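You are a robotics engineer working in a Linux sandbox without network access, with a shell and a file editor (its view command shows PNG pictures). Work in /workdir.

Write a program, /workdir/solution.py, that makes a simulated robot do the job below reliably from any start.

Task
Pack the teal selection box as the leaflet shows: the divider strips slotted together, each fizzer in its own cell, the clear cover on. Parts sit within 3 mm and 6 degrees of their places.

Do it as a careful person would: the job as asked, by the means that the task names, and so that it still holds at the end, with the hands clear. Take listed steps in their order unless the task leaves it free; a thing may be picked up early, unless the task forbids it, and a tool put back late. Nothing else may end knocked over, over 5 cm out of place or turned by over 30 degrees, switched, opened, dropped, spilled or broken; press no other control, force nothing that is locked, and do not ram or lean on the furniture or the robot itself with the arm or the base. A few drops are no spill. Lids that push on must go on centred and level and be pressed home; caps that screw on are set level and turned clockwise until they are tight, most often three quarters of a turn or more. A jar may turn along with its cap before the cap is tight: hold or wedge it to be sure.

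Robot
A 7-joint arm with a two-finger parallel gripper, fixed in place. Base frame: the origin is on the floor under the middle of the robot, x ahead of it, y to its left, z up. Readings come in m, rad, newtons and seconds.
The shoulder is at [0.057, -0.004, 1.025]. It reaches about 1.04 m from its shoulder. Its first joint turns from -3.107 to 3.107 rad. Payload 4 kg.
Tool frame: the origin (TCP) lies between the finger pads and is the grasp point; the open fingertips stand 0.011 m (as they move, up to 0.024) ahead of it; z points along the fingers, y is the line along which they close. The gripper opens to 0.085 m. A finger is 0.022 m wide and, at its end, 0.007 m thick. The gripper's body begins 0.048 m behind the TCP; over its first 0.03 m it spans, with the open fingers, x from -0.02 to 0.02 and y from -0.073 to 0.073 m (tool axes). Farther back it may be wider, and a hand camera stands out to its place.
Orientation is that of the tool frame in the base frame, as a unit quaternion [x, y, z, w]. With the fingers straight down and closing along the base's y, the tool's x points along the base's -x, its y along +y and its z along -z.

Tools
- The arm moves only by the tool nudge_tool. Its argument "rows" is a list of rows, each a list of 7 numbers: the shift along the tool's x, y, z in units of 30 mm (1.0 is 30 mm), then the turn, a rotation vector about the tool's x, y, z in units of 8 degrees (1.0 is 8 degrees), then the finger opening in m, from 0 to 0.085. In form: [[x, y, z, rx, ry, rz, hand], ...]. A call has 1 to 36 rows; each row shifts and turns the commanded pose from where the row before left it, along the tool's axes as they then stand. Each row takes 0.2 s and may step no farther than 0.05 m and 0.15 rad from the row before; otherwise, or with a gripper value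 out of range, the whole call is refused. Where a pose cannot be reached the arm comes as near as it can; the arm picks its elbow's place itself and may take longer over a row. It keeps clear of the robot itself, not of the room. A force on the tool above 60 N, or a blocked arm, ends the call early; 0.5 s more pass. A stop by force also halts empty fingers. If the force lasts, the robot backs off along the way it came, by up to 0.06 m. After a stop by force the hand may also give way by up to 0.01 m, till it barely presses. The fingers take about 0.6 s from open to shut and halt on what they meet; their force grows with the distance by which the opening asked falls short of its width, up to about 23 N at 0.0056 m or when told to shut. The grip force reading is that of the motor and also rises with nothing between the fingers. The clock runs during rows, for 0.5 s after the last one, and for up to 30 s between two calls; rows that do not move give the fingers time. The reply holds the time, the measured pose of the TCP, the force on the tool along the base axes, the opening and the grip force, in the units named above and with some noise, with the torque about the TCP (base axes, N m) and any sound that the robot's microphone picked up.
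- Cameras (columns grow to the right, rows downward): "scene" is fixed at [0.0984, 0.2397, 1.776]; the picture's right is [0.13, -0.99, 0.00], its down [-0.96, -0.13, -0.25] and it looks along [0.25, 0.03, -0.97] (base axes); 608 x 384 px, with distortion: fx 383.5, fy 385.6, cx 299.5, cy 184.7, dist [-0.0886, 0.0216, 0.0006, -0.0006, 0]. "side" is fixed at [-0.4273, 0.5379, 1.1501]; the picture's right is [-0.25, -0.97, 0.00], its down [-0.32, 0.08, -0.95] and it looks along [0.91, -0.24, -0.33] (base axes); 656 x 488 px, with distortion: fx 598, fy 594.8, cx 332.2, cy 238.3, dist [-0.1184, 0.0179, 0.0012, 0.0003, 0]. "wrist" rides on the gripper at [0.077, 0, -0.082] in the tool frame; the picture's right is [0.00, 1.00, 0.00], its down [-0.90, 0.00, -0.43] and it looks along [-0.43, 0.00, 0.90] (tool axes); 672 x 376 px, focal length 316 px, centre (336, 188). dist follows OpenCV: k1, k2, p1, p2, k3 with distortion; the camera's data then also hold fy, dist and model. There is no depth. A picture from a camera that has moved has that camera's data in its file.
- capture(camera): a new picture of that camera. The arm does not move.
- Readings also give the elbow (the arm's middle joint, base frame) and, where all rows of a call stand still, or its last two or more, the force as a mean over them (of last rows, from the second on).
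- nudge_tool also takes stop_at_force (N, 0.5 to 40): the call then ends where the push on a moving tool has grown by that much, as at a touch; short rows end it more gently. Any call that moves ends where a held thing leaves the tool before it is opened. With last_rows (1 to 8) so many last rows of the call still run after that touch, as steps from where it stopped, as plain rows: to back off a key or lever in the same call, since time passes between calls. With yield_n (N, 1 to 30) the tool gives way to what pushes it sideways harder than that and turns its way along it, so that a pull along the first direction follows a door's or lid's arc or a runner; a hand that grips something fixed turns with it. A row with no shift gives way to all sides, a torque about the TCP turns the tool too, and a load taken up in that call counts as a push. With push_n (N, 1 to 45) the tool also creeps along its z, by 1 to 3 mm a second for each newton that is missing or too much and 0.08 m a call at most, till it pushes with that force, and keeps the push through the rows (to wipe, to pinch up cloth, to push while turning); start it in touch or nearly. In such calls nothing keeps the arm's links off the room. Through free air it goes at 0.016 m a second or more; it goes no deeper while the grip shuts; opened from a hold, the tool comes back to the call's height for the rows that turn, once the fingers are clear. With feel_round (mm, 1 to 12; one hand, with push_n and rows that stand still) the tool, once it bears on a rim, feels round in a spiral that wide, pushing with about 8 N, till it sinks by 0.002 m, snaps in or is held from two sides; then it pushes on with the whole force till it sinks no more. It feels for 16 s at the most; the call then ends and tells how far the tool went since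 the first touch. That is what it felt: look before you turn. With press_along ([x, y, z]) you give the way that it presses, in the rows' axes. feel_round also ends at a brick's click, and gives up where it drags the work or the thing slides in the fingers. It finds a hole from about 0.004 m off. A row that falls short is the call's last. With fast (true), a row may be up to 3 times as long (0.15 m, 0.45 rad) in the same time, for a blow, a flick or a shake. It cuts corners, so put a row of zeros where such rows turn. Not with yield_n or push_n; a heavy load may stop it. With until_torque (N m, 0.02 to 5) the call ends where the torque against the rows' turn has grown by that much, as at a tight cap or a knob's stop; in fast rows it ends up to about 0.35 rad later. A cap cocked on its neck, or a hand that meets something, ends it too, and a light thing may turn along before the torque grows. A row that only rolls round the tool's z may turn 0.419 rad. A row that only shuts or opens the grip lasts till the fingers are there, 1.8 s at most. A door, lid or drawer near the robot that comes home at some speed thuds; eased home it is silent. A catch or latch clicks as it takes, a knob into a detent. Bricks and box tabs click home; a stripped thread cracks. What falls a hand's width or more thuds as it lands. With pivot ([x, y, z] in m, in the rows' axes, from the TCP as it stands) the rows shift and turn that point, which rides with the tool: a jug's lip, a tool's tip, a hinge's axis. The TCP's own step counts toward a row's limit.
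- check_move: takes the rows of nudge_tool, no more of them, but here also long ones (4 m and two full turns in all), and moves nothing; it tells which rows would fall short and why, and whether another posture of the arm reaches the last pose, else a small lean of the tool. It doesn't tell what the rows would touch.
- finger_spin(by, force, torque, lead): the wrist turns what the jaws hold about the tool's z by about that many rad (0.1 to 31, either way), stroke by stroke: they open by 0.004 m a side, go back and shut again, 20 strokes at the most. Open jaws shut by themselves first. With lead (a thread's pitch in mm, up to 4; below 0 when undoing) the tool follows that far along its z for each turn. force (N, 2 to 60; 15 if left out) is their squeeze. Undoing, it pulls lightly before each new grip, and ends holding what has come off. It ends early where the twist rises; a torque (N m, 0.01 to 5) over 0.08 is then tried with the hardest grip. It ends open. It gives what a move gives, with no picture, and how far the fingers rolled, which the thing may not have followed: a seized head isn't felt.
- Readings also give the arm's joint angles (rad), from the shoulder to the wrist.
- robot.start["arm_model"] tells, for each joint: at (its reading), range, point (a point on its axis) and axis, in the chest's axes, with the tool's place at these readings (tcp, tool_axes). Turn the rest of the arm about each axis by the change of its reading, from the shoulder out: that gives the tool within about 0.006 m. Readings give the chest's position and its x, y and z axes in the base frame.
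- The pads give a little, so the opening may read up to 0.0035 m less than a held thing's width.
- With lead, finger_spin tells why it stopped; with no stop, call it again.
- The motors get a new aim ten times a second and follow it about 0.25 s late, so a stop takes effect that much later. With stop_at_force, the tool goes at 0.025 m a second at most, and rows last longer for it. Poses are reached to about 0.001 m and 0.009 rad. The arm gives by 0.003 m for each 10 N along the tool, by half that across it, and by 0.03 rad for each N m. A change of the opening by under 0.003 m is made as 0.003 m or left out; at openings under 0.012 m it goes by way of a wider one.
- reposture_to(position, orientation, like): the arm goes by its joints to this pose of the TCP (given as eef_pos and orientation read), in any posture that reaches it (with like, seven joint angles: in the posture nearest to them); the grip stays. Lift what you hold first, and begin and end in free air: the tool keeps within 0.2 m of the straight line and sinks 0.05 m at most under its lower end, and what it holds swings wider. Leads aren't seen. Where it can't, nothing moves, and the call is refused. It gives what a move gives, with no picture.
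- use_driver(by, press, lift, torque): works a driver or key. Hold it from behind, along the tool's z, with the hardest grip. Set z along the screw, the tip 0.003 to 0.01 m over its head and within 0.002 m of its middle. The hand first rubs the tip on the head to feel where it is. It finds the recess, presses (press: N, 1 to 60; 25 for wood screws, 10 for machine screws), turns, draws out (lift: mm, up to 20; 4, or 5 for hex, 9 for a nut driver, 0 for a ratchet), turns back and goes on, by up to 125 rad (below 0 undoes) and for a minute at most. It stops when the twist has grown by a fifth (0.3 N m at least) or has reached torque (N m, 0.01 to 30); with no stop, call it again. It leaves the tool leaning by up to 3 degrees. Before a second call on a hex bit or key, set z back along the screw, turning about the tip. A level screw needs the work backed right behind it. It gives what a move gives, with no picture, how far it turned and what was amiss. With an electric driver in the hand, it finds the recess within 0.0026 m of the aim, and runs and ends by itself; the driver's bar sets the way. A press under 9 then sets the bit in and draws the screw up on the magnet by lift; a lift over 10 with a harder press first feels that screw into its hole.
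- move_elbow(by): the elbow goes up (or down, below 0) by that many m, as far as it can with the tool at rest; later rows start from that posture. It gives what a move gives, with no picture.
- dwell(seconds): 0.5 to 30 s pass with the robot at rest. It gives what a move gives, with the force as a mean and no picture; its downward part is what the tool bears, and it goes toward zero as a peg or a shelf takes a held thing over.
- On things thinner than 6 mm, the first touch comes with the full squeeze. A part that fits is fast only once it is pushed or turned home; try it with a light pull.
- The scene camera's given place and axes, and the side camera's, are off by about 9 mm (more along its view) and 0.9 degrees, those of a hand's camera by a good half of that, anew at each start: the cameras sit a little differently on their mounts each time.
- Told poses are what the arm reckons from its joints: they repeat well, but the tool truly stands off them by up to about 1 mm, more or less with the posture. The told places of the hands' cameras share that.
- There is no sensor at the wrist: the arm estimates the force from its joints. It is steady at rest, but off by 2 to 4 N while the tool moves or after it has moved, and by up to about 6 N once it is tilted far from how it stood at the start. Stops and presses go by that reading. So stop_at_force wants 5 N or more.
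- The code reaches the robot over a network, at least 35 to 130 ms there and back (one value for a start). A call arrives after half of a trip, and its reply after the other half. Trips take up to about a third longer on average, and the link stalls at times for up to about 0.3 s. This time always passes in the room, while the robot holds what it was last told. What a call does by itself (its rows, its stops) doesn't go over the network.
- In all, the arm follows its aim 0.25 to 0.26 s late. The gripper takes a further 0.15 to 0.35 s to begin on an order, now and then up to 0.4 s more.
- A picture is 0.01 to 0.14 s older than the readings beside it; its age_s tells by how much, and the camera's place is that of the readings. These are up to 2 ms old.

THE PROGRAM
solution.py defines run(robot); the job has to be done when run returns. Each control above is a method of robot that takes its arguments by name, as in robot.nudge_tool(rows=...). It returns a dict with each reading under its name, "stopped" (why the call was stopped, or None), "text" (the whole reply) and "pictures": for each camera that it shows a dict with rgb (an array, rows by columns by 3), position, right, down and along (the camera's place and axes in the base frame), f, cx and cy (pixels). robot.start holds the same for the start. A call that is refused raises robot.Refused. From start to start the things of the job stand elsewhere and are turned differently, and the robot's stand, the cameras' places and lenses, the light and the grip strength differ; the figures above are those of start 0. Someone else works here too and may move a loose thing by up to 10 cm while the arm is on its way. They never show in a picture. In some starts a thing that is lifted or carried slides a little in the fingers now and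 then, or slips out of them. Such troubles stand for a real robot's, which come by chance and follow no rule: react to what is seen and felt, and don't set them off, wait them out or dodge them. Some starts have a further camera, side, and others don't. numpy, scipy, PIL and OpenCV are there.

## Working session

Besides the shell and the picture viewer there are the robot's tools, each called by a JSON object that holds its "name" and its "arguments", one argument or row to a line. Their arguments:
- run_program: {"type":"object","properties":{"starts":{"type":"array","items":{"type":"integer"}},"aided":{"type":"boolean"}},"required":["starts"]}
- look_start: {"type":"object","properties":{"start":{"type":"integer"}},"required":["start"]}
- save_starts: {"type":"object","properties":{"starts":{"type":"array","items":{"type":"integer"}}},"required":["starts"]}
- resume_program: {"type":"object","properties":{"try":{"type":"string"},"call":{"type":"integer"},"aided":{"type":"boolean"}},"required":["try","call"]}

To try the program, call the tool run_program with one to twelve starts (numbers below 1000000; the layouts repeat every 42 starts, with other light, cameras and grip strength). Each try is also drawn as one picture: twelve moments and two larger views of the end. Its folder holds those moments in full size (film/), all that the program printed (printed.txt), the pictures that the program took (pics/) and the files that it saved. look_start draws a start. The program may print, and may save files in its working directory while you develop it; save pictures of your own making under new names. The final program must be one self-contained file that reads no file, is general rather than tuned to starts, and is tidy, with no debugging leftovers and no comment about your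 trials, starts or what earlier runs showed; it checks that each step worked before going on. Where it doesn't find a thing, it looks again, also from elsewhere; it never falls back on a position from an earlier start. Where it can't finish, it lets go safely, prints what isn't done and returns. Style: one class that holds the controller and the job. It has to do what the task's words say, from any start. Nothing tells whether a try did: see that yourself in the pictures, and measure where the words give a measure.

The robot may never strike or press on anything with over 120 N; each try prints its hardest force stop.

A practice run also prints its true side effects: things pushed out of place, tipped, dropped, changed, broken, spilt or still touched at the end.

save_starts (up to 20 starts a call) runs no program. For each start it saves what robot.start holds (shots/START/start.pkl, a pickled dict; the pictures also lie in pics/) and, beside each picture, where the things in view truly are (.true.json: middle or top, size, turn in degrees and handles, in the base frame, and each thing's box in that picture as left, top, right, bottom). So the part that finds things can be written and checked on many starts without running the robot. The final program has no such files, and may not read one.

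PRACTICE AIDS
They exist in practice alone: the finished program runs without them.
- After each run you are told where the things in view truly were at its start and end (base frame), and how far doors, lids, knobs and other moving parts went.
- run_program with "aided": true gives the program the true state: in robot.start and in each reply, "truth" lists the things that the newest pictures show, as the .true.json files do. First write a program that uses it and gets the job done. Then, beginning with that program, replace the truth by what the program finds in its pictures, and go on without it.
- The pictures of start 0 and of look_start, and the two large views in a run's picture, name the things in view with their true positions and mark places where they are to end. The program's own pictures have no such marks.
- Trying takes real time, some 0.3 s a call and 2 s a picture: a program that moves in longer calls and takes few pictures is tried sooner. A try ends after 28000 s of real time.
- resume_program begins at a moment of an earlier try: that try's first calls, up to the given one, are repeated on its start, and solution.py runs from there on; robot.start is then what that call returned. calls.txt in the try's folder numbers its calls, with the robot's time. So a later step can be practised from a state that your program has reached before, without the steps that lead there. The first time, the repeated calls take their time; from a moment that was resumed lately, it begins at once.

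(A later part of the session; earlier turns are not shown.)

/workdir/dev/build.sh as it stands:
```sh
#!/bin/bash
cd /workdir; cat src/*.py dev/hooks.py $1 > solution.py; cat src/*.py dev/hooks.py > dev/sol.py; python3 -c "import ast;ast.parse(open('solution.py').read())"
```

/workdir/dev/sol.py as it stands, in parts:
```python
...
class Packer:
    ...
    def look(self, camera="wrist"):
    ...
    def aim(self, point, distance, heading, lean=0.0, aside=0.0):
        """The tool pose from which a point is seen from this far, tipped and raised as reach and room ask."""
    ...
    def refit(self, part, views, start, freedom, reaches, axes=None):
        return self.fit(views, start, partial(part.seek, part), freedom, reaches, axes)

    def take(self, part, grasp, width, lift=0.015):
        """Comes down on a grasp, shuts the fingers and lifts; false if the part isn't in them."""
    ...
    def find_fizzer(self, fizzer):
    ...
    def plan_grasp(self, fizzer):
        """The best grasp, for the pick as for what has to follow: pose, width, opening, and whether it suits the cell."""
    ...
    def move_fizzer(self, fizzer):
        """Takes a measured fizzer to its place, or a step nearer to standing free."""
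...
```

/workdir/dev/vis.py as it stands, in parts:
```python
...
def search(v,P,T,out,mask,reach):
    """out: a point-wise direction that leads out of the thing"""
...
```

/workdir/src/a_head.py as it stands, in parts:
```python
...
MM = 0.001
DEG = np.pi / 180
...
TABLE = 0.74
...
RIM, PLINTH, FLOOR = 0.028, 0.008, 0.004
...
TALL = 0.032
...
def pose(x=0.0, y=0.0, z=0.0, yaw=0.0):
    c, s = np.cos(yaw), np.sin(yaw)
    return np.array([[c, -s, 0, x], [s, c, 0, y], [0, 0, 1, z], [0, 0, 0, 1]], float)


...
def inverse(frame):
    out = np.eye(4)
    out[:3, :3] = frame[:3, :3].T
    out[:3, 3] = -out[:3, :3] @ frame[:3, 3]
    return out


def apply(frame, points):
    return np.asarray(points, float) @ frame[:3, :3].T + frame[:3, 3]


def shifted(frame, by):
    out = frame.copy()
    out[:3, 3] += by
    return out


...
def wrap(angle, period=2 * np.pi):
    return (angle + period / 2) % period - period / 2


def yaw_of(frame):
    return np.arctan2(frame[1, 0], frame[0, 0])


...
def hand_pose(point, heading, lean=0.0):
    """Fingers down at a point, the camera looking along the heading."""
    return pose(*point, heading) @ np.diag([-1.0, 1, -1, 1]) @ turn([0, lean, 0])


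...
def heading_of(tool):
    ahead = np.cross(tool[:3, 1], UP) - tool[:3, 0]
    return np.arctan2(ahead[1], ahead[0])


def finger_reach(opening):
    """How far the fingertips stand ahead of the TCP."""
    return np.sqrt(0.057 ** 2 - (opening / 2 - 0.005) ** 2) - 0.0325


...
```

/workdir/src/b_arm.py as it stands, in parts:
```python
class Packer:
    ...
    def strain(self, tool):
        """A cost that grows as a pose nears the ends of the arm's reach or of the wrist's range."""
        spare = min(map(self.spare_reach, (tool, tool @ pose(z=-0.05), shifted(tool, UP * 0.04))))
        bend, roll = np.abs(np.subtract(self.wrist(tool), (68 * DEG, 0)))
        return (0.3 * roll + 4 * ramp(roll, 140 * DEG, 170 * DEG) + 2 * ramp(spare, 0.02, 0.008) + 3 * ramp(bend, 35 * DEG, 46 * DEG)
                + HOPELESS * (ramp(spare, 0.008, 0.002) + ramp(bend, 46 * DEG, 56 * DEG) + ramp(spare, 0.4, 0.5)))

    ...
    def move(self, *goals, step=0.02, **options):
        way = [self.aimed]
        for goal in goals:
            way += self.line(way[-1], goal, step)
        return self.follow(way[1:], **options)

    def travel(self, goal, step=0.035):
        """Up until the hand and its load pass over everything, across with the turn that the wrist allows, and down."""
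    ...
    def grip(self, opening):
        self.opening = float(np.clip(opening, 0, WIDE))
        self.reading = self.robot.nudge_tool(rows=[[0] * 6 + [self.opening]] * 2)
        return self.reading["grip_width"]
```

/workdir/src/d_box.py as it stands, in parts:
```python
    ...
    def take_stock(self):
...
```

View /workdir/dev/m2.png

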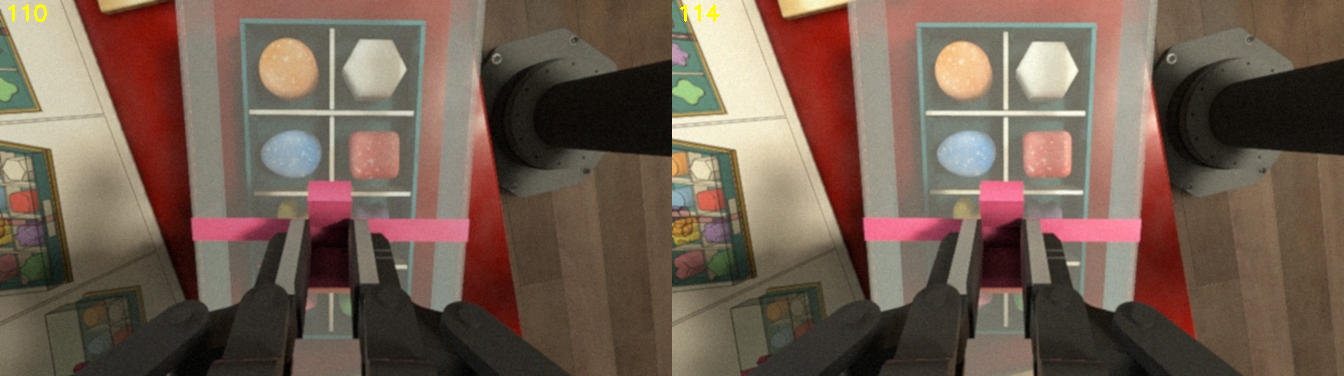

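View /workdir/dev/m.png

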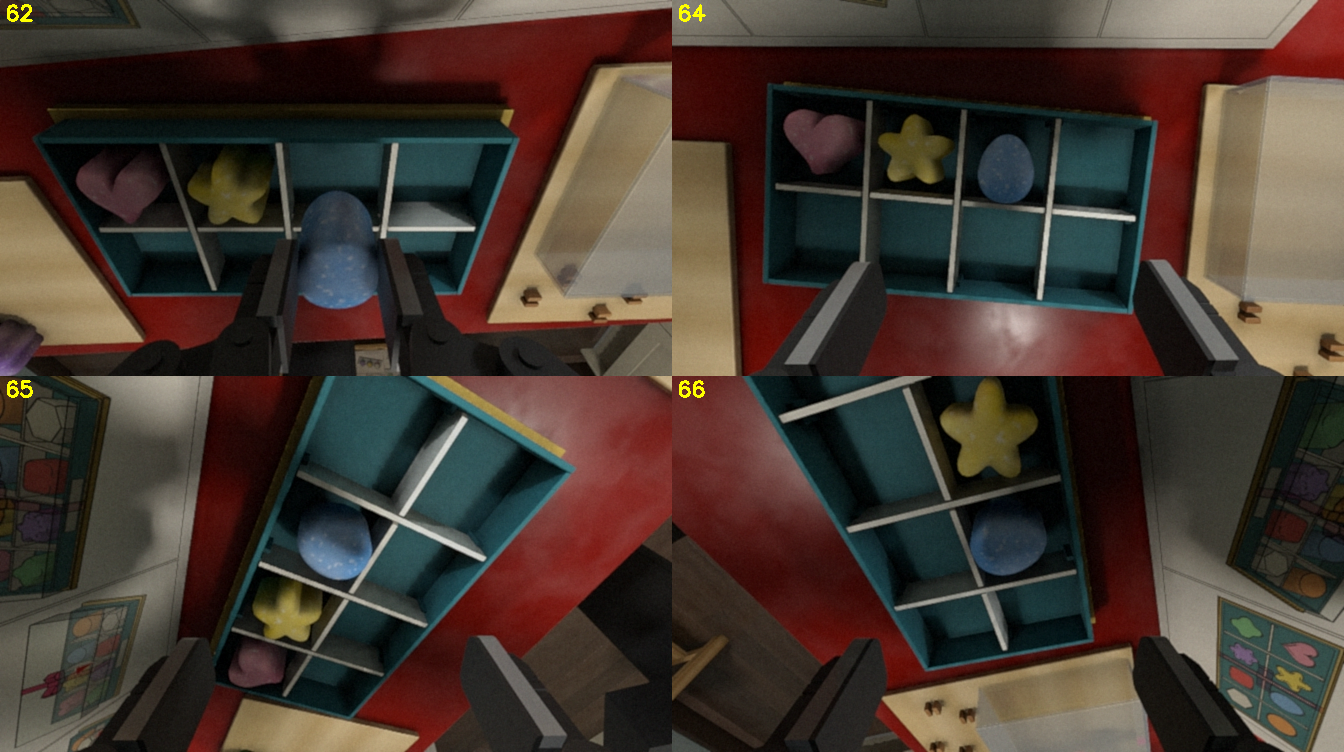

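```bash
cd /workdir/runs; f(){ awk -F'[/ ]' -v a=$2 -v b=$3 '$1>=a && $1<=b' 014_start$1/notes.txt | grep -v " box " | sed 's/stopped in row/row/; s/the commanded.*//; s/ fizzer//g' | cut -c1-185; echo; }; f 42 215 250; f 42 340 375;  f 46 128 140; f 67 140 160; f 67 285 312
```

```text
217/61 check 1.00
217/61 misplacement egg <501.4 357.6 760.0 | 0.00 -0.00 -43.33> <0.2 -1.5 0.0 | -0.00 0.00 0.12> | true-est [-1.40 -0.60 0.00] yaw 0.3 tilt 0/0.0
225/64 fits [[1 0.89 0.92] [1 0.88 0.91] [1 0.87 0.90] [2 0.86 0.89] [2 0.86 0.89] [2 0.85 0.88] [179 0.90 0.81]]
225/64 round <167.8 557.1 762.8 | -0.00 0.00 -4.12> 0.84 | true-est [-0.80 -1.10 0.20] yaw -4.9 tilt 0/0.0
225/64 misplacement round <167.8 557.1 762.8 | -0.00 0.00 -4.12> <-416.4 141.0 2.8 | -0.00 0.00 9.32> | true-est [-0.80 -1.10 0.20] yaw -4.9 tilt 0/0.0
225/64 grasp 0.24 <167.8 557.1 790.5 | -159.02 -84.33 0.00> <0.0 0.0 27.6 | 155.88 90.00 -0.00> [0.0348 0.0478 True]
227/65 before grasp round <167.9 557.2 762.8 | -0.00 0.00 -4.13> 0.86 <0.0 0.1 -0.0 | -0.00 0.00 -0.01> | true-est [-0.90 -1.20 0.20] yaw -4.9 tilt 0/0.0
229/65 at grasp <0.5 0.1 -0.7 | 0.20 0.11 -0.08>
230/65 missed 0.00 0.0348
239/68 fits [[1 0.92 0.95] [0 0.92 0.95] [0 0.91 0.94] [0 0.90 0.93] [1 0.90 0.93] [1 0.88 0.91] [179 0.98 0.89]]
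239/68 round <225.0 554.4 763.0 | -0.00 -0.00 -10.25> 0.88 | true-est [-1.00 -0.40 0.00] yaw 4.3 tilt 0/0.0
239/68 misplacement round <225.0 554.4 763.0 | -0.00 -0.00 -10.25> <-360.1 151.8 3.0 | -0.00 0.00 3.19> | true-est [-1.00 -0.40 0.00] yaw 4.3 tilt 0/0.0
239/68 grasp 0.21 <225.0 554.4 790.6 | 163.30 75.71 0.00> <0.0 0.0 27.6 | -155.88 -90.00 -0.00> [0.0348 0.0478 True]
241/69 before grasp round <224.9 554.5 763.0 | -0.00 -0.00 -10.17> 0.87 <-0.1 0.0 -0.0 | -0.00 0.00 0.08> | true-est [-0.90 -0.50 0.00] yaw 4.2 tilt 0/0.0
243/69 at grasp <-0.2 -0.5 -0.4 | 0.00 0.00 0.03>
244/69 gripped round <224.6 554.8 763.0 | -0.00 -0.00 -10.17> 0.0348 0.0348 39.90 <0.2 -0.0 28.4 | 155.91 89.96 0.00> | true-est [-0.60 -0.80 0.00] yaw 4.2 tilt 0/0.0
247/70 held round <539.2 321.3 806.4 | -0.86 0.32 -13.32> 0.86 <-0.9 -1.5 -1.3 | -1.03 0.59 -0.03> | true-est [-0.20 0.70 1.60] yaw 11.3 tilt 0/0.9
249/70 placed <0.5 -0.0 -3.2 | -0.01 -0.26 -0.15> <0.5 -0.0 0.3 | -0.01 -0.26 -0.15>

340/95 gripped hexagon <249.5 646.2 762.7 | -0.00 0.00 26.34> 0.0336 0.0338 39.90 <-0.7 0.0 27.9 | 173.73 46.75 0.22> | true-est [-1.50 -0.20 0.30] yaw 0.7 tilt 0/0.0
343/96 held hexagon <501.3 282.6 805.1 | -1.20 1.16 16.76> 0.87 <-1.7 -1.0 -1.9 | -0.72 1.32 0.38> | true-est [0.70 0.40 2.90] yaw -0.8 tilt 0/1.7
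345/96 placed <-0.2 -0.5 -1.7 | -0.06 -0.07 -0.25> <-0.3 -0.5 0.8 | -0.06 -0.07 -0.25>
350/97 check 1.00
350/97 misplacement hexagon <504.9 286.4 760.0 | 0.00 -0.00 -43.91> <-0.2 2.2 0.0 | -0.00 0.00 -0.39> | true-est [-0.90 -0.40 0.00] yaw -0.1 tilt 0/0.0
350/97 grasp 2.93 <504.9 286.4 790.2 | 165.64 70.46 0.00> <0.0 0.0 30.2 | -127.28 -127.28 -0.00> [0.0338 0.0468 True]
352/98 before grasp hexagon <505.4 286.8 760.0 | 0.00 -0.00 -43.84> 0.93 <0.1 0.6 -0.0 | -0.00 -0.00 0.07> | true-est [-1.40 -0.80 0.00] yaw -0.2 tilt 0/0.0
354/98 at grasp <0.5 -0.1 -0.6 | -0.20 0.17 0.01>
355/98 missed 0.0224 0.0338
359/99 check 0.31
367/102 fits [[5 0.90 0.88] [5 0.90 0.88] [7 0.89 0.86] [6 0.86 0.83] [179 0.91 0.82] [179 0.91 0.82] [8 0.82 0.79]]
367/102 hexagon <511.3 282.6 759.0 | -0.00 -0.00 19.23> 0.87 | true-est [-1.30 -0.60 1.00] yaw -0.2 tilt 0/0.0
367/102 misplacement hexagon <511.3 282.6 759.0 | -0.00 -0.00 19.23> <6.7 -4.3 -1.0 | 0.00 0.00 2.69> | true-est [-1.30 -0.60 1.00] yaw -0.2 tilt 0/0.0
367/102 grasp 3.18 <511.3 282.6 791.3 | 163.64 74.98 -0.00> <0.0 0.0 32.2 | 173.87 46.59 0.00> [0.0338 0.0468 True]
369/103 before grasp hexagon <511.3 282.6 759.0 | -0.00 -0.00 19.07> 0.98 <-0.1 -0.1 0.0 | -0.00 0.00 -0.16> | true-est [-1.30 -0.60 1.00] yaw -0.1 tilt 0/0.0
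371/103 at grasp <0.1 0.2 0.3 | -0.06 -0.15 -0.11>
372/103 missed 0.00 0.0338

128/41 fits [[1 0.93 0.96] [1 0.92 0.95] [1 0.92 0.95] [1 0.92 0.95] [1 0.92 0.95] [1 0.92 0.95] [1 0.92 0.95]]
128/41 heart <371.5 366.9 762.8 | 0.00 -0.00 -150.01> 0.92 | true-est [-0.50 2.10 0.20] yaw 0.0 tilt 0/0.0
128/41 misplacement heart <371.5 366.9 762.8 | 0.00 -0.00 -150.01> <-134.7 -58.5 2.8 | -0.00 -0.00 -108.57> | true-est [-0.50 2.10 0.20] yaw 0.0 tilt 0/0.0
128/41 grasp 1.31 <371.5 366.9 790.6 | 173.87 46.57 0.00> <0.0 0.0 27.8 | 0.00 180.00 0.00> [0.0331 0.0461 True]
130/42 before grasp heart <371.4 367.0 762.8 | -0.00 -0.00 -150.19> 0.92 <0.0 -0.1 -0.0 | 0.00 -0.00 -0.18> | true-est [-0.40 2.00 0.20] yaw 0.2 tilt 0/0.0
132/42 at grasp <-0.0 -0.1 -0.3 | 0.00 0.00 0.01>
133/42 gripped heart <371.3 367.2 762.8 | -0.00 -0.00 -150.19> 0.0332 0.0331 39.70 <-0.3 0.0 28.6 | 0.02 179.97 -0.17> | true-est [-0.30 1.80 0.20] yaw 0.2 tilt 0/0.0
135/42 STOP row 8: the held thing left the tool; 
135/42 short <9.3 -23.6 -1.1 | 0.09 0.16 19.44> [0.65 0.70 -0.18 1.58 0.15 0.87 0.38]
136/42 LOST heart <427.3 349.5 836.4 | -145.21 -106.17 0.18>

143/44 check 1.00
143/44 misplacement heart <501.0 523.4 760.0 | 0.00 0.00 -52.62> <2.8 0.3 -0.0 | -0.00 0.00 -5.51> | true-est [1.00 0.60 0.00] yaw -0.4 tilt 0/0.0
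143/44 grasp 2.52 <501.0 523.4 790.3 | -79.78 -161.35 -0.00> <-0.0 0.0 30.3 | 0.00 180.00 0.00> [0.0331 0.0461 True]
147/45 before grasp heart <501.3 523.5 760.0 | 0.00 0.00 -52.74> 0.94 <0.1 0.3 -0.0 | 0.00 -0.00 -0.12> | true-est [0.70 0.50 0.00] yaw -0.3 tilt 0/0.0
149/45 at grasp <-0.6 0.2 -0.0 | 0.26 0.00 -0.02>
150/45 gripped heart <502.6 524.4 760.0 | 0.00 0.00 -52.74> 0.0287 0.0331 40.20 <0.5 0.0 35.5 | 0.04 -179.95 -0.64> | true-est [-0.50 -0.40 -0.00] yaw -0.3 tilt 0/0.0
152/45 STOP row 2: the held thing left the tool; 
152/45 short <0.5 1.1 -3.1 | -0.31 0.12 -0.06> [0.79 1.16 -0.29 0.73 0.28 1.27 1.33]
153/45 placed <0.5 1.1 -4.1 | -0.19 -0.18 -0.06> <0.5 1.1 -4.1 | -0.19 -0.18 -0.06>
153/45 LOST heart <499.4 525.8 799.6 | 71.63 164.63 0.72>
155/46 check 1.00
155/46 misplacement heart <502.8 528.2 760.0 | 0.00 0.00 -52.74> <0.3 4.6 -0.0 | -0.00 0.00 -5.48> | true-est [1.20 0.80 0.00] yaw -0.3 tilt 0/0.0
155/46 grasp 2.52 <502.8 528.2 790.3 | -79.94 -161.27 -0.00> <-0.0 0.0 30.3 | 0.00 180.00 0.00> [0.0331 0.0461 True]
158/47 before grasp heart <502.8 528.4 760.0 | 0.00 0.00 -52.66> 0.83 <-0.1 0.1 -0.0 | 0.00 -0.00 0.07> | true-est [1.20 0.70 0.00] yaw -0.3 tilt 0/0.0
160/47 at grasp <-0.0 -0.1 -0.1 | -0.05 -0.10 0.16>

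292/81 fits [[5 0.85 0.87] [3 0.83 0.86] [3 0.82 0.85] [3 0.82 0.85] [3 0.82 0.85] [92 0.83 0.81] [8 0.78 0.76]]
292/81 square <275.3 770.4 756.4 | 0.00 -0.00 35.17> 0.69 | true-est [0.70 1.60 -1.40] yaw -0.2 tilt 90/0.0
292/81 misplacement square <275.3 770.4 756.4 | 0.00 -0.00 35.17> <55.3 435.8 -3.6 | -0.00 0.00 -7.67> | true-est [0.70 1.60 -1.40] yaw -0.2 tilt 90/0.0
292/81 grasp 3.58 <265.7 763.6 781.8 | -160.89 -50.99 -35.67> <-0.0 -0.0 28.0 | -175.73 0.00 -38.96> [0.0309 0.0439 True]
294/82 before grasp square <274.9 770.6 756.4 | 0.00 -0.00 35.23> 0.86 <-0.3 0.4 -0.0 | -0.00 -0.00 0.06> | true-est [1.10 1.40 -1.40] yaw -0.2 tilt 90/0.0
296/82 at grasp <0.1 0.1 0.2 | -0.09 0.05 0.04>
297/82 gripped square <274.9 770.5 756.4 | 0.00 -0.00 35.23> 0.0318 0.0309 40.90 <-0.3 0.0 28.1 | -175.71 0.10 -38.86> | true-est [1.10 1.50 -1.40] yaw -0.2 tilt 90/0.0
301/83 held square <531.5 412.4 807.7 | -0.56 -1.09 -47.03> 0.84 <0.8 -0.3 0.7 | 0.01 -1.15 0.23> | true-est [0.50 0.60 -1.70] yaw 0.0 tilt 90/1.2
303/83 placed <4.0 0.1 -7.3 | -0.10 0.07 -0.08> <0.2 0.1 0.9 | -0.10 0.07 -0.08>
```

```bash
cd /workdir/dev; cat > places.py <<'E'
import sys,glob,re,numpy as np
rows={}
for d in sorted(sum([glob.glob('/workdir/runs/%s_*'%a) for a in sys.argv[1:]],[])):
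    held=None; g=None
    for l in open(d+'/notes.txt'):
        m=[[float(x) for x in k.replace('|','').split()] for k in re.findall(r'<([^>]*)>',l)]
        t=re.search(r'true-est \[([^\]]*)\] yaw (\S+) tilt (\S+)',l)
        w=l.split()
        if w[1]=='gripped': g=(w[2],w[w.index('|')+4:][:3],float(t.group(2)) if t else np.nan,m[0][3:5]); held=None; placed=False
        if w[1]=='held' and 'fizzer' in l and held is None: held=(m[1],float(t.group(2)) if t else np.nan,t.group(3) if t else '')
        if w[1]=='placed': placed=m[0]
        if w[1]=='misplacement' and 'fizzer' in l and g and placed:
            e=m[1]; rows.setdefault(g[0],[]).append('%s w%s pickyaw %.1f | inhand yaw %s | drop %.1f | off %5.1f %5.1f yaw %5.1f'%(d.split('start')[1],g[1][0][2:],g[2],'%4.1f tilt %s'%(held[0][5]+held[1],held[2].split('/')[0]) if held else ' slide',-placed[2],e[0],e[1],e[5])); g=None
for k,v in rows.items():
    print(k); print('\n'.join('   '+x for x in v))
E
python3 places.py 014
```

```text
heart
   42 w0332 pickyaw 0.1 | inhand yaw -0.6 tilt 0 | drop 3.8 | off   0.7  -0.2 yaw  -3.6
   43 w0333 pickyaw -0.2 | inhand yaw -0.8 tilt 0 | drop 3.2 | off   0.8  -0.7 yaw  -4.0
   45 w0337 pickyaw 0.4 | inhand yaw  0.0 tilt 0 | drop 4.0 | off   5.6   0.1 yaw  -2.8
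   45 w0332 pickyaw -0.3 | inhand yaw  slide | drop 1.0 | off   0.0   0.5 yaw  -1.1
   46 w0336 pickyaw -0.0 | inhand yaw -0.3 tilt 0 | drop 4.1 | off   1.3   0.3 yaw  -3.4
   52 w0331 pickyaw -0.2 | inhand yaw -0.3 tilt 0 | drop 5.7 | off   4.8  -1.2 yaw  -4.1
   52 w0331 pickyaw -0.0 | inhand yaw  slide | drop 2.1 | off   0.6  -0.7 yaw  -2.8
   66 w0332 pickyaw 0.1 | inhand yaw -0.5 tilt 0 | drop 3.6 | off   1.6  -0.1 yaw  -4.5
   66 w0332 pickyaw -0.0 | inhand yaw  slide | drop 0.8 | off   0.2   0.2 yaw  -1.1
   67 w0333 pickyaw -0.6 | inhand yaw -0.9 tilt 2 | drop 4.0 | off   2.8   0.3 yaw  -5.5
   67 w0287 pickyaw -0.3 | inhand yaw  slide | drop 4.1 | off   0.3   4.6 yaw  -5.5
   67 w0333 pickyaw -0.3 | inhand yaw  slide | drop 0.5 | off   0.3  -0.2 yaw  -0.6
star
   42 w0364 pickyaw 0.0 | inhand yaw -1.4 tilt 0 | drop 4.4 | off  -0.5   0.7 yaw  -2.6
   43 w0370 pickyaw -0.2 | inhand yaw -0.3 tilt 0 | drop 4.8 | off  -0.2  -1.7 yaw  -6.3
   43 w0370 pickyaw 0.4 | inhand yaw  slide | drop 1.4 | off   0.2  -0.4 yaw   2.0
   45 w0367 pickyaw 0.9 | inhand yaw -0.4 tilt 0 | drop 4.1 | off   0.3   0.7 yaw  -2.1
   46 w0368 pickyaw 0.1 | inhand yaw -0.4 tilt 0 | drop 4.8 | off  -0.0  -1.3 yaw   3.9
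   52 w0367 pickyaw -1.8 | inhand yaw -0.3 tilt 2 | drop 7.8 | off  -0.9   0.2 yaw   3.2
   66 w0368 pickyaw 0.2 | inhand yaw  0.4 tilt 0 | drop 3.8 | off   0.1  -0.2 yaw   3.0
   67 w0367 pickyaw 0.2 | inhand yaw  0.3 tilt 0 | drop 4.1 | off  -0.2   0.2 yaw   2.7
egg
   42 w0308 pickyaw 0.7 | inhand yaw  0.6 tilt 0 | drop 4.6 | off   0.2  -1.5 yaw   0.1
   45 w0308 pickyaw 1.3 | inhand yaw  1.6 tilt 0 | drop 3.0 | off  -0.2   0.4 yaw   0.5
   46 w0308 pickyaw -0.2 | inhand yaw -0.4 tilt 0 | drop 3.7 | off   0.0  -0.2 yaw  -0.5
   52 w0307 pickyaw -1.1 | inhand yaw -1.6 tilt 0 | drop 2.9 | off  -0.6  -1.0 yaw  -1.7
   66 w0308 pickyaw -1.1 | inhand yaw -1.4 tilt 1 | drop 6.2 | off  -0.8  -3.6 yaw  -1.2
   66 w0308 pickyaw -0.3 | inhand yaw  slide | drop 1.5 | off  -0.4   0.2 yaw   0.3
   67 w0308 pickyaw 0.2 | inhand yaw  0.3 tilt 0 | drop 4.5 | off  -0.1  -0.4 yaw   0.1
round
   42 w0348 pickyaw 4.2 | inhand yaw 11.3 tilt 0 | drop 3.2 | off   0.6  -0.1 yaw   3.1
   45 w0341 pickyaw 11.9 | inhand yaw 11.7 tilt 0 | drop 4.5 | off   0.3  -0.5 yaw   5.4
   45 w0341 pickyaw -13.1 | inhand yaw  slide | drop 2.2 | off   0.6   0.9 yaw   1.2
   46 w0344 pickyaw 10.9 | inhand yaw 11.4 tilt 0 | drop 3.9 | off   0.3   1.2 yaw  -0.9
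   52 w0348 pickyaw -3.2 | inhand yaw -3.4 tilt 0 | drop 4.2 | off   1.2  -0.8 yaw  -0.5
   66 w0344 pickyaw 8.9 | inhand yaw  9.5 tilt 0 | drop 4.0 | off  -0.1  -0.1 yaw  -1.6
   67 w0347 pickyaw -0.1 | inhand yaw -0.5 tilt 0 | drop 4.7 | off  -0.4   0.9 yaw  -0.4
clover
   42 w0288 pickyaw 0.0 | inhand yaw  0.4 tilt 0 | drop 4.6 | off   0.1   0.3 yaw   0.1
   45 w0288 pickyaw 2.5 | inhand yaw  0.2 tilt 1 | drop 2.9 | off  -0.9   1.8 yaw   0.3
   46 w0288 pickyaw -0.1 | inhand yaw -0.6 tilt 1 | drop 4.1 | off   0.9  -0.5 yaw  -0.5
   66 w0288 pickyaw -0.0 | inhand yaw  0.2 tilt 0 | drop 5.9 | off   0.3   0.0 yaw   1.0
   67 w0287 pickyaw -0.4 | inhand yaw  0.6 tilt 0 | drop 4.2 | off   1.0   0.3 yaw   1.2
flower
   42 w0328 pickyaw 0.5 | inhand yaw -0.1 tilt 0 | drop 3.5 | off  -0.2  -0.1 yaw  -3.3
   45 w0328 pickyaw 0.4 | inhand yaw -0.4 tilt 0 | drop 4.5 | off  -0.1   0.1 yaw  -3.9
   46 w0328 pickyaw -2.5 | inhand yaw -0.2 tilt 2 | drop 4.2 | off   0.7   0.3 yaw  -3.2
   66 w0328 pickyaw 2.0 | inhand yaw -0.5 tilt 1 | drop 4.4 | off  -3.2  -2.1 yaw  -2.5
   66 w0300 pickyaw -0.1 | inhand yaw  slide | drop 2.0 | off  -0.7   0.3 yaw  -0.7
   67 w0325 pickyaw -0.4 | inhand yaw -1.4 tilt 0 | drop 3.8 | off  -0.1  -0.1 yaw  -1.4
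square
   42 w0308 pickyaw -0.1 | inhand yaw  0.2 tilt 1 | drop 7.4 | off  -1.6   0.5 yaw  -4.1
   45 w0312 pickyaw 0.7 | inhand yaw -0.0 tilt 3 | drop 7.5 | off  -1.3   0.3 yaw   1.6
   46 w0308 pickyaw 0.1 | inhand yaw  0.4 tilt 1 | drop 3.3 | off   0.4   0.1 yaw   1.5
   66 w0308 pickyaw -0.3 | inhand yaw -0.5 tilt 0 | drop 4.3 | off  -0.4  -0.5 yaw  -0.6
   67 w0318 pickyaw -0.2 | inhand yaw  0.2 tilt 90 | drop 7.3 | off   0.4   1.0 yaw -64.4
   67 w0308 pickyaw -0.1 | inhand yaw -0.5 tilt 0 | drop 4.3 | off  -0.6  -0.3 yaw  -1.9
hexagon
   42 w0336 pickyaw 0.7 | inhand yaw -0.4 tilt 0 | drop 1.7 | off  -0.2   2.2 yaw  -0.4
   42 w0320 pickyaw -0.3 | inhand yaw  slide | drop 1.0 | off  -1.2   0.2 yaw  -0.3
   45 w0337 pickyaw 0.1 | inhand yaw -0.0 tilt 1 | drop 5.6 | off   0.7   0.5 yaw  -0.3
   46 w0336 pickyaw -0.6 | inhand yaw -0.5 tilt 1 | drop 4.1 | off  -0.9   0.8 yaw  -1.1
   66 w0336 pickyaw -0.4 | inhand yaw -0.4 tilt 0 | drop 3.1 | off   0.3  -0.4 yaw   0.0
   67 w0339 pickyaw 0.6 | inhand yaw  0.1 tilt 0 | drop 4.2 | off   0.1   1.5 yaw  -1.5
```

```bash
cd /workdir; cat > dev/x_rel.py <<'E'

def _main(p):
    p.take_stock()
    for idx,cell in ((0,(-1.5,.5)),(1,(-.5,-.5)),(5,(.5,.5)),(6,(1.5,-.5))):
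        z=p.fizzers[idx]; z.place=pose(cell[0]*.048,cell[1]*.02,FLOOR+TALL/2)
        p.find_fizzer(z)
        grasp,w,opening,direct=p.plan_grasp(z)
        if not direct: continue
        p.move_fizzer(z)
        def see():
            p.travel(p.aim(z.frame[:3,3],0.15,heading_of(p.tool),0.35))
            f,s=p.refit(z,[p.look()],pose(*z.frame[:2,3],TABLE+FLOOR+TALL/2,yaw_of(z.frame)),(.003,.003,0,0,0,.1),(10,6,4,3)); z.frame=f; return f,s
        def stand(target,depth,flip=0):
            hs=[(z.closing+np.pi/2+flip+k*np.pi+j*2*np.pi/len(z.turns)) for k in (0,1) for j in range(len(z.turns))]
            tool=min((target@hand_pose((0,0,0),h) for h in hs),key=lambda t:abs(wrap(heading_of(t)-yaw_of(p.box)-flip+np.pi/2,np.pi))+.1*p.strain(t))
            y=apply(inverse(tool)@target,z.points)[:,1]
            return tool@pose(y=(y.max()+y.min())/2,z=depth-finger_reach(np.ptp(y))),np.ptp(y)
        p.fizzers=[f for f in p.fizzers]
        for rep in range(2):
          for v in range(5):
            f,s=see(); g,w=stand(f,-.0045); p.opening=w+.012; p.travel(g@pose(z=-.03))
            if not p.take(z,g,w,.0042): p.note("fail"); continue
            r=p.reading["grip_width"]; home=p.box@z.place; 
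            goal=shifted(p.aimed,(home[:3,3]-f[:3,3])*(1,1,0)); p.move(goal,goal)
            exp=p.tool@p.held; ws=[]
            z.frame,p.part=exp,None
            for o in [(w+.002,),(r+.001,),(r-.002,r+.001),(r-.0027,r+.0004),(w+.004,r+.0004)][v]+(w+.007,): ws.append(round((p.grip(o)-o)*1e3,1))
            p.move(p.aimed@pose(z=-.035)); f,s=see(); e=inverse(exp)@f
            p.note("REL",z.shape,v,"r %.1f"%(r*1e3),ws,"off %.1f %.1f yaw %.1f"%(e[0,3]*1e3,e[1,3]*1e3,yaw_of(e)/DEG),s)
        for flip in (0,np.pi/2):
          for dx,dy,dyaw,gapw in ((0,4,0,.6),(0,-4,5,.6),(1,3,-7,.2),(0,-3,0,-.4)):
            f,s=see(); a=pose(yaw=flip)[:3,:3]@(dx*MM,dy*MM,0); target=shifted(f@pose(yaw=dyaw*DEG),p.box[:3,:3]@a)
            g,w=stand(target,-.0087,flip); p.opening=w+.014; p.travel(g@pose(z=-.02)); p.move(g,g,step=.005)
            got=p.grip(w+gapw*MM); fz=p.reading["finger_force"]; p.grip(w+.007); p.move(p.aimed@pose(z=-.03))
            f2,s=see(); e=inverse(g)@shifted(g,f2[:3,3]-target[:3,3]); e0=inverse(g)@shifted(g,f[:3,3]-target[:3,3])
            p.note("CAGE",z.shape,round(flip/DEG),"from %.1f %.1f %d gap %.1f"%(e0[0,3]*1e3,e0[1,3]*1e3,-dyaw,gapw),"got %.1f F %.1f"%((got-w)*1e3,fz),"off %.1f %.1f yaw %.1f"%(e[0,3]*1e3,e[1,3]*1e3,yaw_of(inverse(target)@f2)/DEG),s)
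        z.packed=True; z.spot=z.frame[:3,3]
E
dev/build.sh dev/x_rel.py
```

```text
(no output)
```

{"name": "run_program", "arguments": {
  "starts": [66],
  "aided": true
}}

```text
start 66: the program ran to its end; ended at 1321 s after 955 calls; force stops 0; side effects: none; picture: runs/015_start66/film.png
truly, at the start (base frame, m): selection box middle [0.511, 0.299, 0.754], turned 153.0 degrees; long divider strip middle [0.678, 0.053, 0.758], turned -41.0 degrees; selection box cover middle [0.73, 0.113, 0.774], turned -41.0 degrees; short divider strip middle [0.617, 0.076, 0.758], turned -41.0 degrees; short divider strip middle [0.709, -0.004, 0.758], turned -41.0 degrees; short divider strip middle [0.648, 0.019, 0.758], turned -41.0 degrees; heart fizzer middle [0.328, 0.438, 0.763], turned -21.0 degrees; star fizzer middle [0.377, 0.482, 0.763], turned 58.0 degrees; egg fizzer middle [0.266, 0.391, 0.761], turned 123.0 degrees; round fizzer middle [0.321, 0.528, 0.763], turned -45.0 degrees; clover fizzer middle [0.362, 0.571, 0.76], turned 21.0 degrees; flower fizzer middle [0.216, 0.439, 0.76], turned 124.0 degrees; square fizzer middle [0.232, 0.556, 0.763], turned -33.0 degrees; hexagon fizzer middle [0.262, 0.468, 0.763], turned -45.0 degrees; fizzer board middle [0.314, 0.476, 0.744], turned -45.0 degrees; kitchen scale tare button middle [0.337, 0.677, 0.759], slid to -0.0 (shut 0.0, open 0.002)
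truly, at the end (base frame, m): selection box middle [0.511, 0.299, 0.754], turned 153.0 degrees; long divider strip middle [0.678, 0.053, 0.758], turned -41.0 degrees; selection box cover middle [0.73, 0.113, 0.774], turned -41.0 degrees; short divider strip middle [0.617, 0.076, 0.758], turned -41.0 degrees; short divider strip middle [0.709, -0.004, 0.758], turned -41.0 degrees; short divider strip middle [0.648, 0.019, 0.758], turned -41.0 degrees; heart fizzer middle [0.576, 0.256, 0.76], turned 104.0 degrees; star fizzer middle [0.534, 0.292, 0.76], turned 116.0 degrees; egg fizzer middle [0.266, 0.391, 0.761], turned 123.0 degrees; round fizzer middle [0.321, 0.528, 0.763], turned -45.0 degrees; clover fizzer middle [0.362, 0.571, 0.76], turned 21.0 degrees; flower fizzer middle [0.478, 0.301, 0.76], turned 122.0 degrees; square fizzer middle [0.451, 0.34, 0.76], turned -32.0 degrees; hexagon fizzer middle [0.262, 0.468, 0.763], turned -45.0 degrees; fizzer board middle [0.314, 0.476, 0.744], turned -45.0 degrees; leaflet middle [0.666, 0.44, 0.873], turned -45.0 degrees
truly, parts that move: kitchen scale tare button slides from 0 (shut) to 2 (open) mm: -0 at the start, -0 to -0 on the way, -0 at the end; mould lid turns from 0 (shut) to 172 (open) degrees: -0 at the start, -0 to -0 on the way, -0 at the end
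real 1488 s, cpu 20 s, 176 pictures
```

```bash
cd /workdir; grep -E "REL|CAGE|fail|STOP" runs/015_start66/notes.txt | cut -d' ' -f2- | cut -c1-120
```

```text
REL heart 0 r 33.2 [-0.30 -0.10] off -0.0 -0.3 yaw -4.5 1.00
REL heart 1 r 33.2 [-0.20 -0.10] off 0.8 -0.1 yaw -4.8 1.00
REL heart 2 r 33.2 [2.00 0.60 0.70] off 0.4 0.0 yaw -5.2 1.00
REL heart 3 r 33.2 [2.70 0.00 0.30] off 2.0 -0.6 yaw -3.1 1.00
REL heart 4 r 33.2 [-0.30 0.40 -0.10] off 1.3 0.3 yaw -4.9 0.99
REL heart 0 r 33.2 [-0.30 -0.10] off 2.4 -1.1 yaw -4.6 1.00
REL heart 1 r 33.2 [-0.20 -0.10] off 1.3 -0.9 yaw -4.8 1.00
REL heart 2 r 33.2 [2.00 0.20 0.30] off 1.5 0.0 yaw -2.9 1.00
REL heart 3 r 33.2 [2.70 -0.40 0.30] off 1.2 -0.2 yaw -3.6 1.00
REL heart 4 r 33.2 [-0.30 0.40 -0.10] off 1.2 -0.5 yaw -4.7 1.00
CAGE heart 0 from 3.0 2.6 0 gap 0.6 got 0.9 F 0.1 off 2.8 0.3 yaw -0.2 1.00
CAGE heart 0 from -2.8 -2.9 -5 gap 0.6 got 0.5 F 0.0 off -2.4 0.4 yaw -2.7 1.00
CAGE heart 0 from 1.8 2.6 7 gap 0.2 got 0.9 F 0.1 off 1.7 0.8 yaw 6.9 1.00
CAGE heart 0 from -2.2 -2.1 0 gap -0.4 got -0.3 F 0.1 off -2.5 -0.9 yaw -1.6 0.99
CAGE heart 90 from -3.0 -2.6 0 gap 0.6 got 1.4 F 0.1 off -3.2 -0.5 yaw 0.0 0.99
CAGE heart 90 from 2.8 2.9 -5 gap 0.6 got 0.2 F 0.5 off 2.9 0.9 yaw -5.4 0.99
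CAGE heart 90 from -1.9 -2.5 7 gap 0.2 got 0.2 F 0.0 off -1.7 -1.9 yaw 6.8 1.00
CAGE heart 90 from 2.3 2.0 0 gap -0.4 got -0.2 F 1.3 off 2.6 0.4 yaw -0.5 0.99
STOP stopped in row 6: the force on the tool changed by as much as was asked; the commanded pose now lies on the row's l
fail
REL star 1 r 36.4 [0.60 0.30] off 0.5 -0.9 yaw 2.6 1.00
REL star 2 r 36.8 [1.20 1.00 -0.10] off -0.6 -0.8 yaw 3.1 1.00
REL star 3 r 36.8 [2.70 0.40 -0.10] off -0.8 -0.4 yaw 4.6 1.00
REL star 4 r 36.8 [0.50 0.00 0.30] off -0.5 -0.4 yaw 3.4 1.00
REL star 0 r 36.8 [0.50 0.30] off -0.7 -1.1 yaw 3.1 1.00
REL star 1 r 36.8 [0.60 0.70] off -1.4 -1.2 yaw 5.3 1.00
REL star 2 r 36.8 [1.60 0.60 0.70] off -0.2 -1.0 yaw 1.3 1.00
REL star 3 r 36.8 [2.70 0.40 -0.10] off -1.7 -1.3 yaw 5.2 1.00
REL star 4 r 36.8 [0.50 0.00 0.70] off -0.9 -1.2 yaw 3.1 1.00
CAGE star 0 from 3.8 1.1 0 gap 0.6 got 0.5 F 0.6 off 3.9 0.5 yaw -0.2 1.00
CAGE star 0 from -3.9 1.0 -5 gap 0.6 got 0.5 F 0.1 off -3.8 -0.1 yaw -4.6 1.00
CAGE star 0 from 2.8 1.5 7 gap 0.2 got 0.5 F 0.1 off 3.1 1.3 yaw 7.1 1.00
CAGE star 0 from -2.9 -0.9 0 gap -0.4 got -0.3 F 0.1 off -2.7 0.1 yaw 0.7 1.00
CAGE star 90 from -3.8 -1.2 0 gap 0.6 got 0.5 F 0.2 off -4.0 0.0 yaw -0.3 1.00
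CAGE star 90 from 3.9 -1.0 -5 gap 0.6 got 0.5 F 0.0 off 3.6 0.2 yaw -4.9 1.00
CAGE star 90 from -2.8 -1.5 7 gap 0.2 got 0.1 F 0.0 off -2.8 0.9 yaw 6.2 1.00
CAGE star 90 from 2.9 0.9 0 gap -0.4 got -0.7 F 1.1 off 2.8 -0.0 yaw 0.1 1.00
REL flower 0 r 32.8 [-0.40 -0.20] off -0.0 0.1 yaw -3.7 1.00
REL flower 1 r 32.8 [0.60 0.60] off -0.1 0.1 yaw -2.7 1.00
REL flower 2 r 32.8 [2.00 -0.20 -0.20] off -0.1 0.1 yaw -3.2 1.00
REL flower 3 r 32.8 [2.70 0.40 -0.20] off 1.4 -1.1 yaw -4.0 1.00
REL flower 4 r 32.8 [0.40 0.00 0.60] off -0.7 0.7 yaw -2.1 1.00
REL flower 0 r 32.8 [-0.40 0.60] off -0.1 0.3 yaw -2.7 1.00
REL flower 1 r 32.4 [0.20 -0.20] off 0.0 0.0 yaw -2.4 1.00
REL flower 2 r 32.8 [2.00 -0.20 -0.20] off 0.3 -0.2 yaw -2.6 1.00
REL flower 3 r 32.8 [2.70 0.40 -0.20] off -0.2 -0.1 yaw -2.4 1.00
REL flower 4 r 32.4 [0.40 0.40 0.60] off -0.2 -0.4 yaw -1.4 1.00
CAGE flower 0 from 3.5 1.9 0 gap 0.6 got 0.4 F 0.1 off 3.6 0.6 yaw -0.9 1.00
CAGE flower 0 from -3.6 1.8 -5 gap 0.6 got 0.4 F 0.0 off -3.6 -0.3 yaw -2.9 1.00
CAGE flower 0 from 2.4 2.1 7 gap 0.2 got 0.8 F 0.8 off 2.6 0.3 yaw 6.5 1.00
CAGE flower 0 from -2.6 1.5 0 gap -0.4 got -0.4 F 0.1 off -2.6 0.5 yaw -0.9 1.00
CAGE flower 90 from -3.5 -1.9 0 gap 0.6 got 0.7 F 0.1 off -3.7 -0.7 yaw -0.4 1.00
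CAGE flower 90 from 3.6 -1.8 -5 gap 0.6 got 0.7 F 0.1 off 3.9 -0.3 yaw -4.3 1.00
CAGE flower 90 from -2.4 -2.0 7 gap 0.2 got 0.7 F 0.0 off -2.4 -0.8 yaw 7.4 1.00
CAGE flower 90 from 2.6 1.5 0 gap -0.4 got -0.5 F 0.4 off 2.6 0.8 yaw 0.1 1.00
REL square 0 r 30.8 [-0.10 -0.30] off 0.3 -1.1 yaw -1.2 1.00
REL square 1 r 30.8 [-0.20 -0.30] off 0.0 -0.2 yaw 0.6 1.00
REL square 2 r 30.8 [2.00 0.60 0.50] off -0.0 -0.0 yaw -0.7 1.00
REL square 3 r 30.8 [2.70 -0.40 0.10] off -0.1 -1.2 yaw -1.1 1.00
REL square 4 r 30.8 [-0.10 0.40 -0.30] off 0.0 -0.0 yaw -1.7 1.00
REL square 0 r 30.8 [-0.10 -0.30] off -0.3 0.3 yaw -0.7 1.00
REL square 1 r 30.8 [0.20 0.10] off 0.8 0.4 yaw 0.5 1.00
REL square 2 r 30.8 [2.00 0.20 0.10] off -0.2 -0.0 yaw 0.4 1.00
REL square 3 r 30.8 [2.70 -0.40 0.10] off -0.1 0.2 yaw -0.5 1.00
REL square 4 r 30.8 [-0.10 0.40 -0.30] off -0.2 -0.0 yaw -0.6 1.00
CAGE square 0 from 4.0 -0.3 0 gap 0.6 got 0.7 F 0.1 off 4.3 -0.2 yaw -0.2 1.00
CAGE square 0 from -4.0 -0.0 -5 gap 0.6 got 0.7 F 0.1 off -4.1 0.1 yaw -5.0 1.00
CAGE square 0 from 3.1 0.4 7 gap 0.2 got 0.7 F 0.0 off 3.1 0.1 yaw 7.0 1.00
CAGE square 0 from -3.0 0.2 0 gap -0.4 got -0.5 F 0.0 off -2.9 0.8 yaw -0.1 1.00
CAGE square 90 from -4.0 0.3 0 gap 0.6 got 0.7 F 0.1 off -3.8 0.4 yaw -0.0 1.00
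CAGE square 90 from 4.0 0.0 -5 gap 0.6 got 0.7 F 0.1 off 3.9 -0.0 yaw -5.0 1.00
CAGE square 90 from -3.1 -0.4 7 gap 0.2 got 0.7 F 0.1 off -3.0 -0.2 yaw 6.6 1.00
CAGE square 90 from 3.0 -0.3 0 gap -0.4 got -0.5 F 0.2 off 2.9 -0.2 yaw 0.0 1.00
```

```bash
cd /workdir/runs; f(){ awk -F'[/ ]' -v a=$2 -v b=$3 '$1>=a && $1<=b' 014_start$1/notes.txt | grep -v " box \| fits \|grasp [0-9]" | sed 's/stopped in row/row/; s/the commanded.*//; s/ fizzer//g' | cut -c1-165; echo; }; f 45 238 262;  f 45 446 480 | head -14; f 67 304 330; grep -h " check " 014_*/notes.txt | awk '{print $3}' | sort | uniq -c | tr '\n' ' '; grep -h " box " 014_start{42,46,66,67}/notes.txt | awk '$3<0.75' | cut -c1-80
```

```text
241/68 round <539.9 319.3 759.5 | -6.93 1.62 5.70> 0.80 | true-est [0.10 1.70 0.50] yaw 9.4 tilt 0/7.1
241/68 misplacement round <539.9 319.3 759.5 | -6.93 1.62 5.70> <0.3 -0.5 -0.5 | -6.92 1.64 5.44> | true-est [0.10 1.70 0.50] yaw 9.4 tilt 0/7.1
243/69 before grasp round <539.9 319.3 759.5 | -6.92 1.65 5.16> 0.78 <-0.0 -0.0 -0.0 | 0.02 0.06 -0.53> | true-est [0.10 1.70 0.50] yaw 9.9 tilt 0/7.1
245/69 at grasp <0.5 0.0 -0.3 | 0.07 0.15 0.30>
246/69 missed 0.00 0.0348
256/72 round <534.0 320.8 760.1 | 0.00 -0.00 179.93> 0.87 | true-est [-1.00 0.20 -0.10] yaw -12.9 tilt 0/0.0
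256/72 misplacement round <534.0 320.8 760.1 | 0.00 -0.00 179.93> <5.6 -1.0 0.1 | 0.00 0.00 -0.34> | true-est [-1.00 0.20 -0.10] yaw -12.9 tilt 0/0.0
258/73 before grasp round <534.0 321.0 760.1 | -0.00 0.00 -179.93> 0.93 <-0.0 -0.3 0.0 | 0.00 -0.00 0.15> | true-est [-1.00 -0.00 -0.10] yaw -13.1 tilt 0/0.0
260/73 at grasp <0.1 -0.5 0.0 | -0.00 0.16 -0.17>
261/73 gripped round <533.8 321.0 760.1 | -0.00 0.00 -179.93> 0.0341 0.0348 37.10 <-0.2 0.0 30.4 | -127.30 127.10 -0.18> | true-est [-0.80 -0.00 -0.10] yaw -13.1 til

446/129 LOST cover <473.9 378.5 883.3 | 148.49 -85.57 20.05>
452/131 check 0.25
454/132 cover spot 0.99 <487.3 392.8 747.5 | 0.00 0.00 123.00>
461/135 cover cover <482.0 385.4 766.3 | 0.61 12.84 123.03> 0.92 | true-est [-0.50 0.40 -0.30] yaw 0.2 tilt 11/10.5
463/136 before grasp cover <482.3 385.6 766.2 | 0.61 12.84 123.04> 0.86 <0.0 -0.3 0.0 | 0.00 -0.00 0.02> | true-est [-0.80 0.20 -0.30] yaw 0.2 tilt 11/10.5
465/136 at grasp <-0.1 0.2 -0.3 | -0.06 0.20 0.17>
466/136 gripped cover <482.6 385.8 766.2 | 0.61 12.84 123.04> 0.0161 0.0180 36.70 <-10.7 0.0 64.4 | -178.38 0.12 -23.80> | true-est [-1.10 0.10 -0.20] yaw 0.2 tilt 1
470/137 held cover <477.1 374.6 812.9 | 0.09 0.45 119.98> 0.77 <0.1 0.1 0.1 | 0.18 -0.07 0.01> | true-est [-0.20 0.30 -0.40] yaw 0.0 tilt 1/0.4
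478/141 held cover <477.1 372.9 808.5 | -0.01 0.45 119.76> 0.76 <-0.1 -0.3 -4.4 | 0.10 0.02 -0.10> | true-est [-0.20 -0.10 -0.00] yaw 0.2 tilt 0/0.3

314/86 square <530.1 412.8 759.3 | -30.15 89.06 37.31> 0.76 | true-est [1.90 0.20 -0.30] yaw -17.9 tilt 90/91.8
314/86 misplacement square <530.1 412.8 759.3 | -30.15 89.06 37.31> <0.4 1.0 -0.7 | 73.11 66.52 -64.40> | true-est [1.90 0.20 -0.30] yaw -17.9 tilt 90/91.8
319/88 before grasp square <530.8 413.8 759.3 | -29.20 89.26 36.41> 0.73 <-0.0 0.3 1.2 | 1.18 -0.11 0.04> | true-est [1.20 -0.80 -0.30] yaw -16.7 tilt 90/91.8
321/88 at grasp <-0.1 -0.1 0.6 | -0.08 0.15 -0.20>
322/88 gripped square <530.7 413.8 759.3 | -29.20 89.26 36.41> 0.0297 0.0323 41.20 <0.0 -0.0 32.8 | -132.99 6.18 -115.46> | true-est [1.30 -0.80 -0.30] yaw -16.7 til
323/88 set down 2.25 <405.3 423.9 780.4 | 121.03 -69.88 63.01> <418.8 400.7 761.6 | 15.31 23.40 -53.50> 26.94

      1 0.22       1 0.25       1 0.31       1 0.70       2 0.93       2 0.94       2 0.95       1 0.96       4 0.97       9 0.98       9 0.99      56 1.00 416/115 box 0.47 [0.54 0.43] <0.5 0.2 0.0 | -0.00 0.00 0.02>
416/115 box 0.47 [0.54 0.43] <0.5 0.2 0.0 | 0.00 0.00 0.02>
418/116 box 0.56 [0.81 0.45] <-0.1 -0.2 0.0 | 0.00 0.00 -0.01>
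429/118 box 0.00 [0.00 0.00] <0.0 -0.0 0.0 | 0.00 0.00 0.00>
429/118 box 0.00 [0.00 0.00] <0.0 -0.0 0.0 | 0.00 0.00 0.00>
351/99 box 0.0931 [0.16 0.0795] <0.3 2.2 0.0 | -0.00 0.00 -0.26>
351/99 box 0.0961 [0.16 0.0787] <0.4 2.2 0.0 | -0.00 -0.00 -0.49>
377/101 box 0.72 [0.79 0.68] <0.0 0.2 -0.0 | -0.00 -0.00 -0.01>
377/101 box 0.72 [0.79 0.68] <0.0 0.2 -0.0 | -0.00 -0.00 -0.01>
390/104 box 0.14 [0.35 0.0341] <-0.1 0.1 0.0 | -0.00 -0.00 0.15>
390/104 box 0.14 [0.35 0.0341] <-0.1 -0.0 0.0 | -0.00 -0.00 0.23>
404/110 box 0.47 [0.57 0.41] <-0.3 -0.0 -0.0 | 0.00 0.00 0.04>
404/110 box 0.47 [0.57 0.41] <-0.3 -0.0 -0.0 | 0.00 0.00 0.04>
406/111 box 0.49 [0.59 0.44] <-0.4 1.0 -0.0 | 0.00 0.00 0.02>
417/113 box 0.0254 [0.0968 0.00] <0.5 0.0 -0.0 | 0.00 0.00 0.05>
417/113 box 0.0252 [0.0938 0.00] <0.6 0.0 0.0 | 0.00 0.00 0.00>
```

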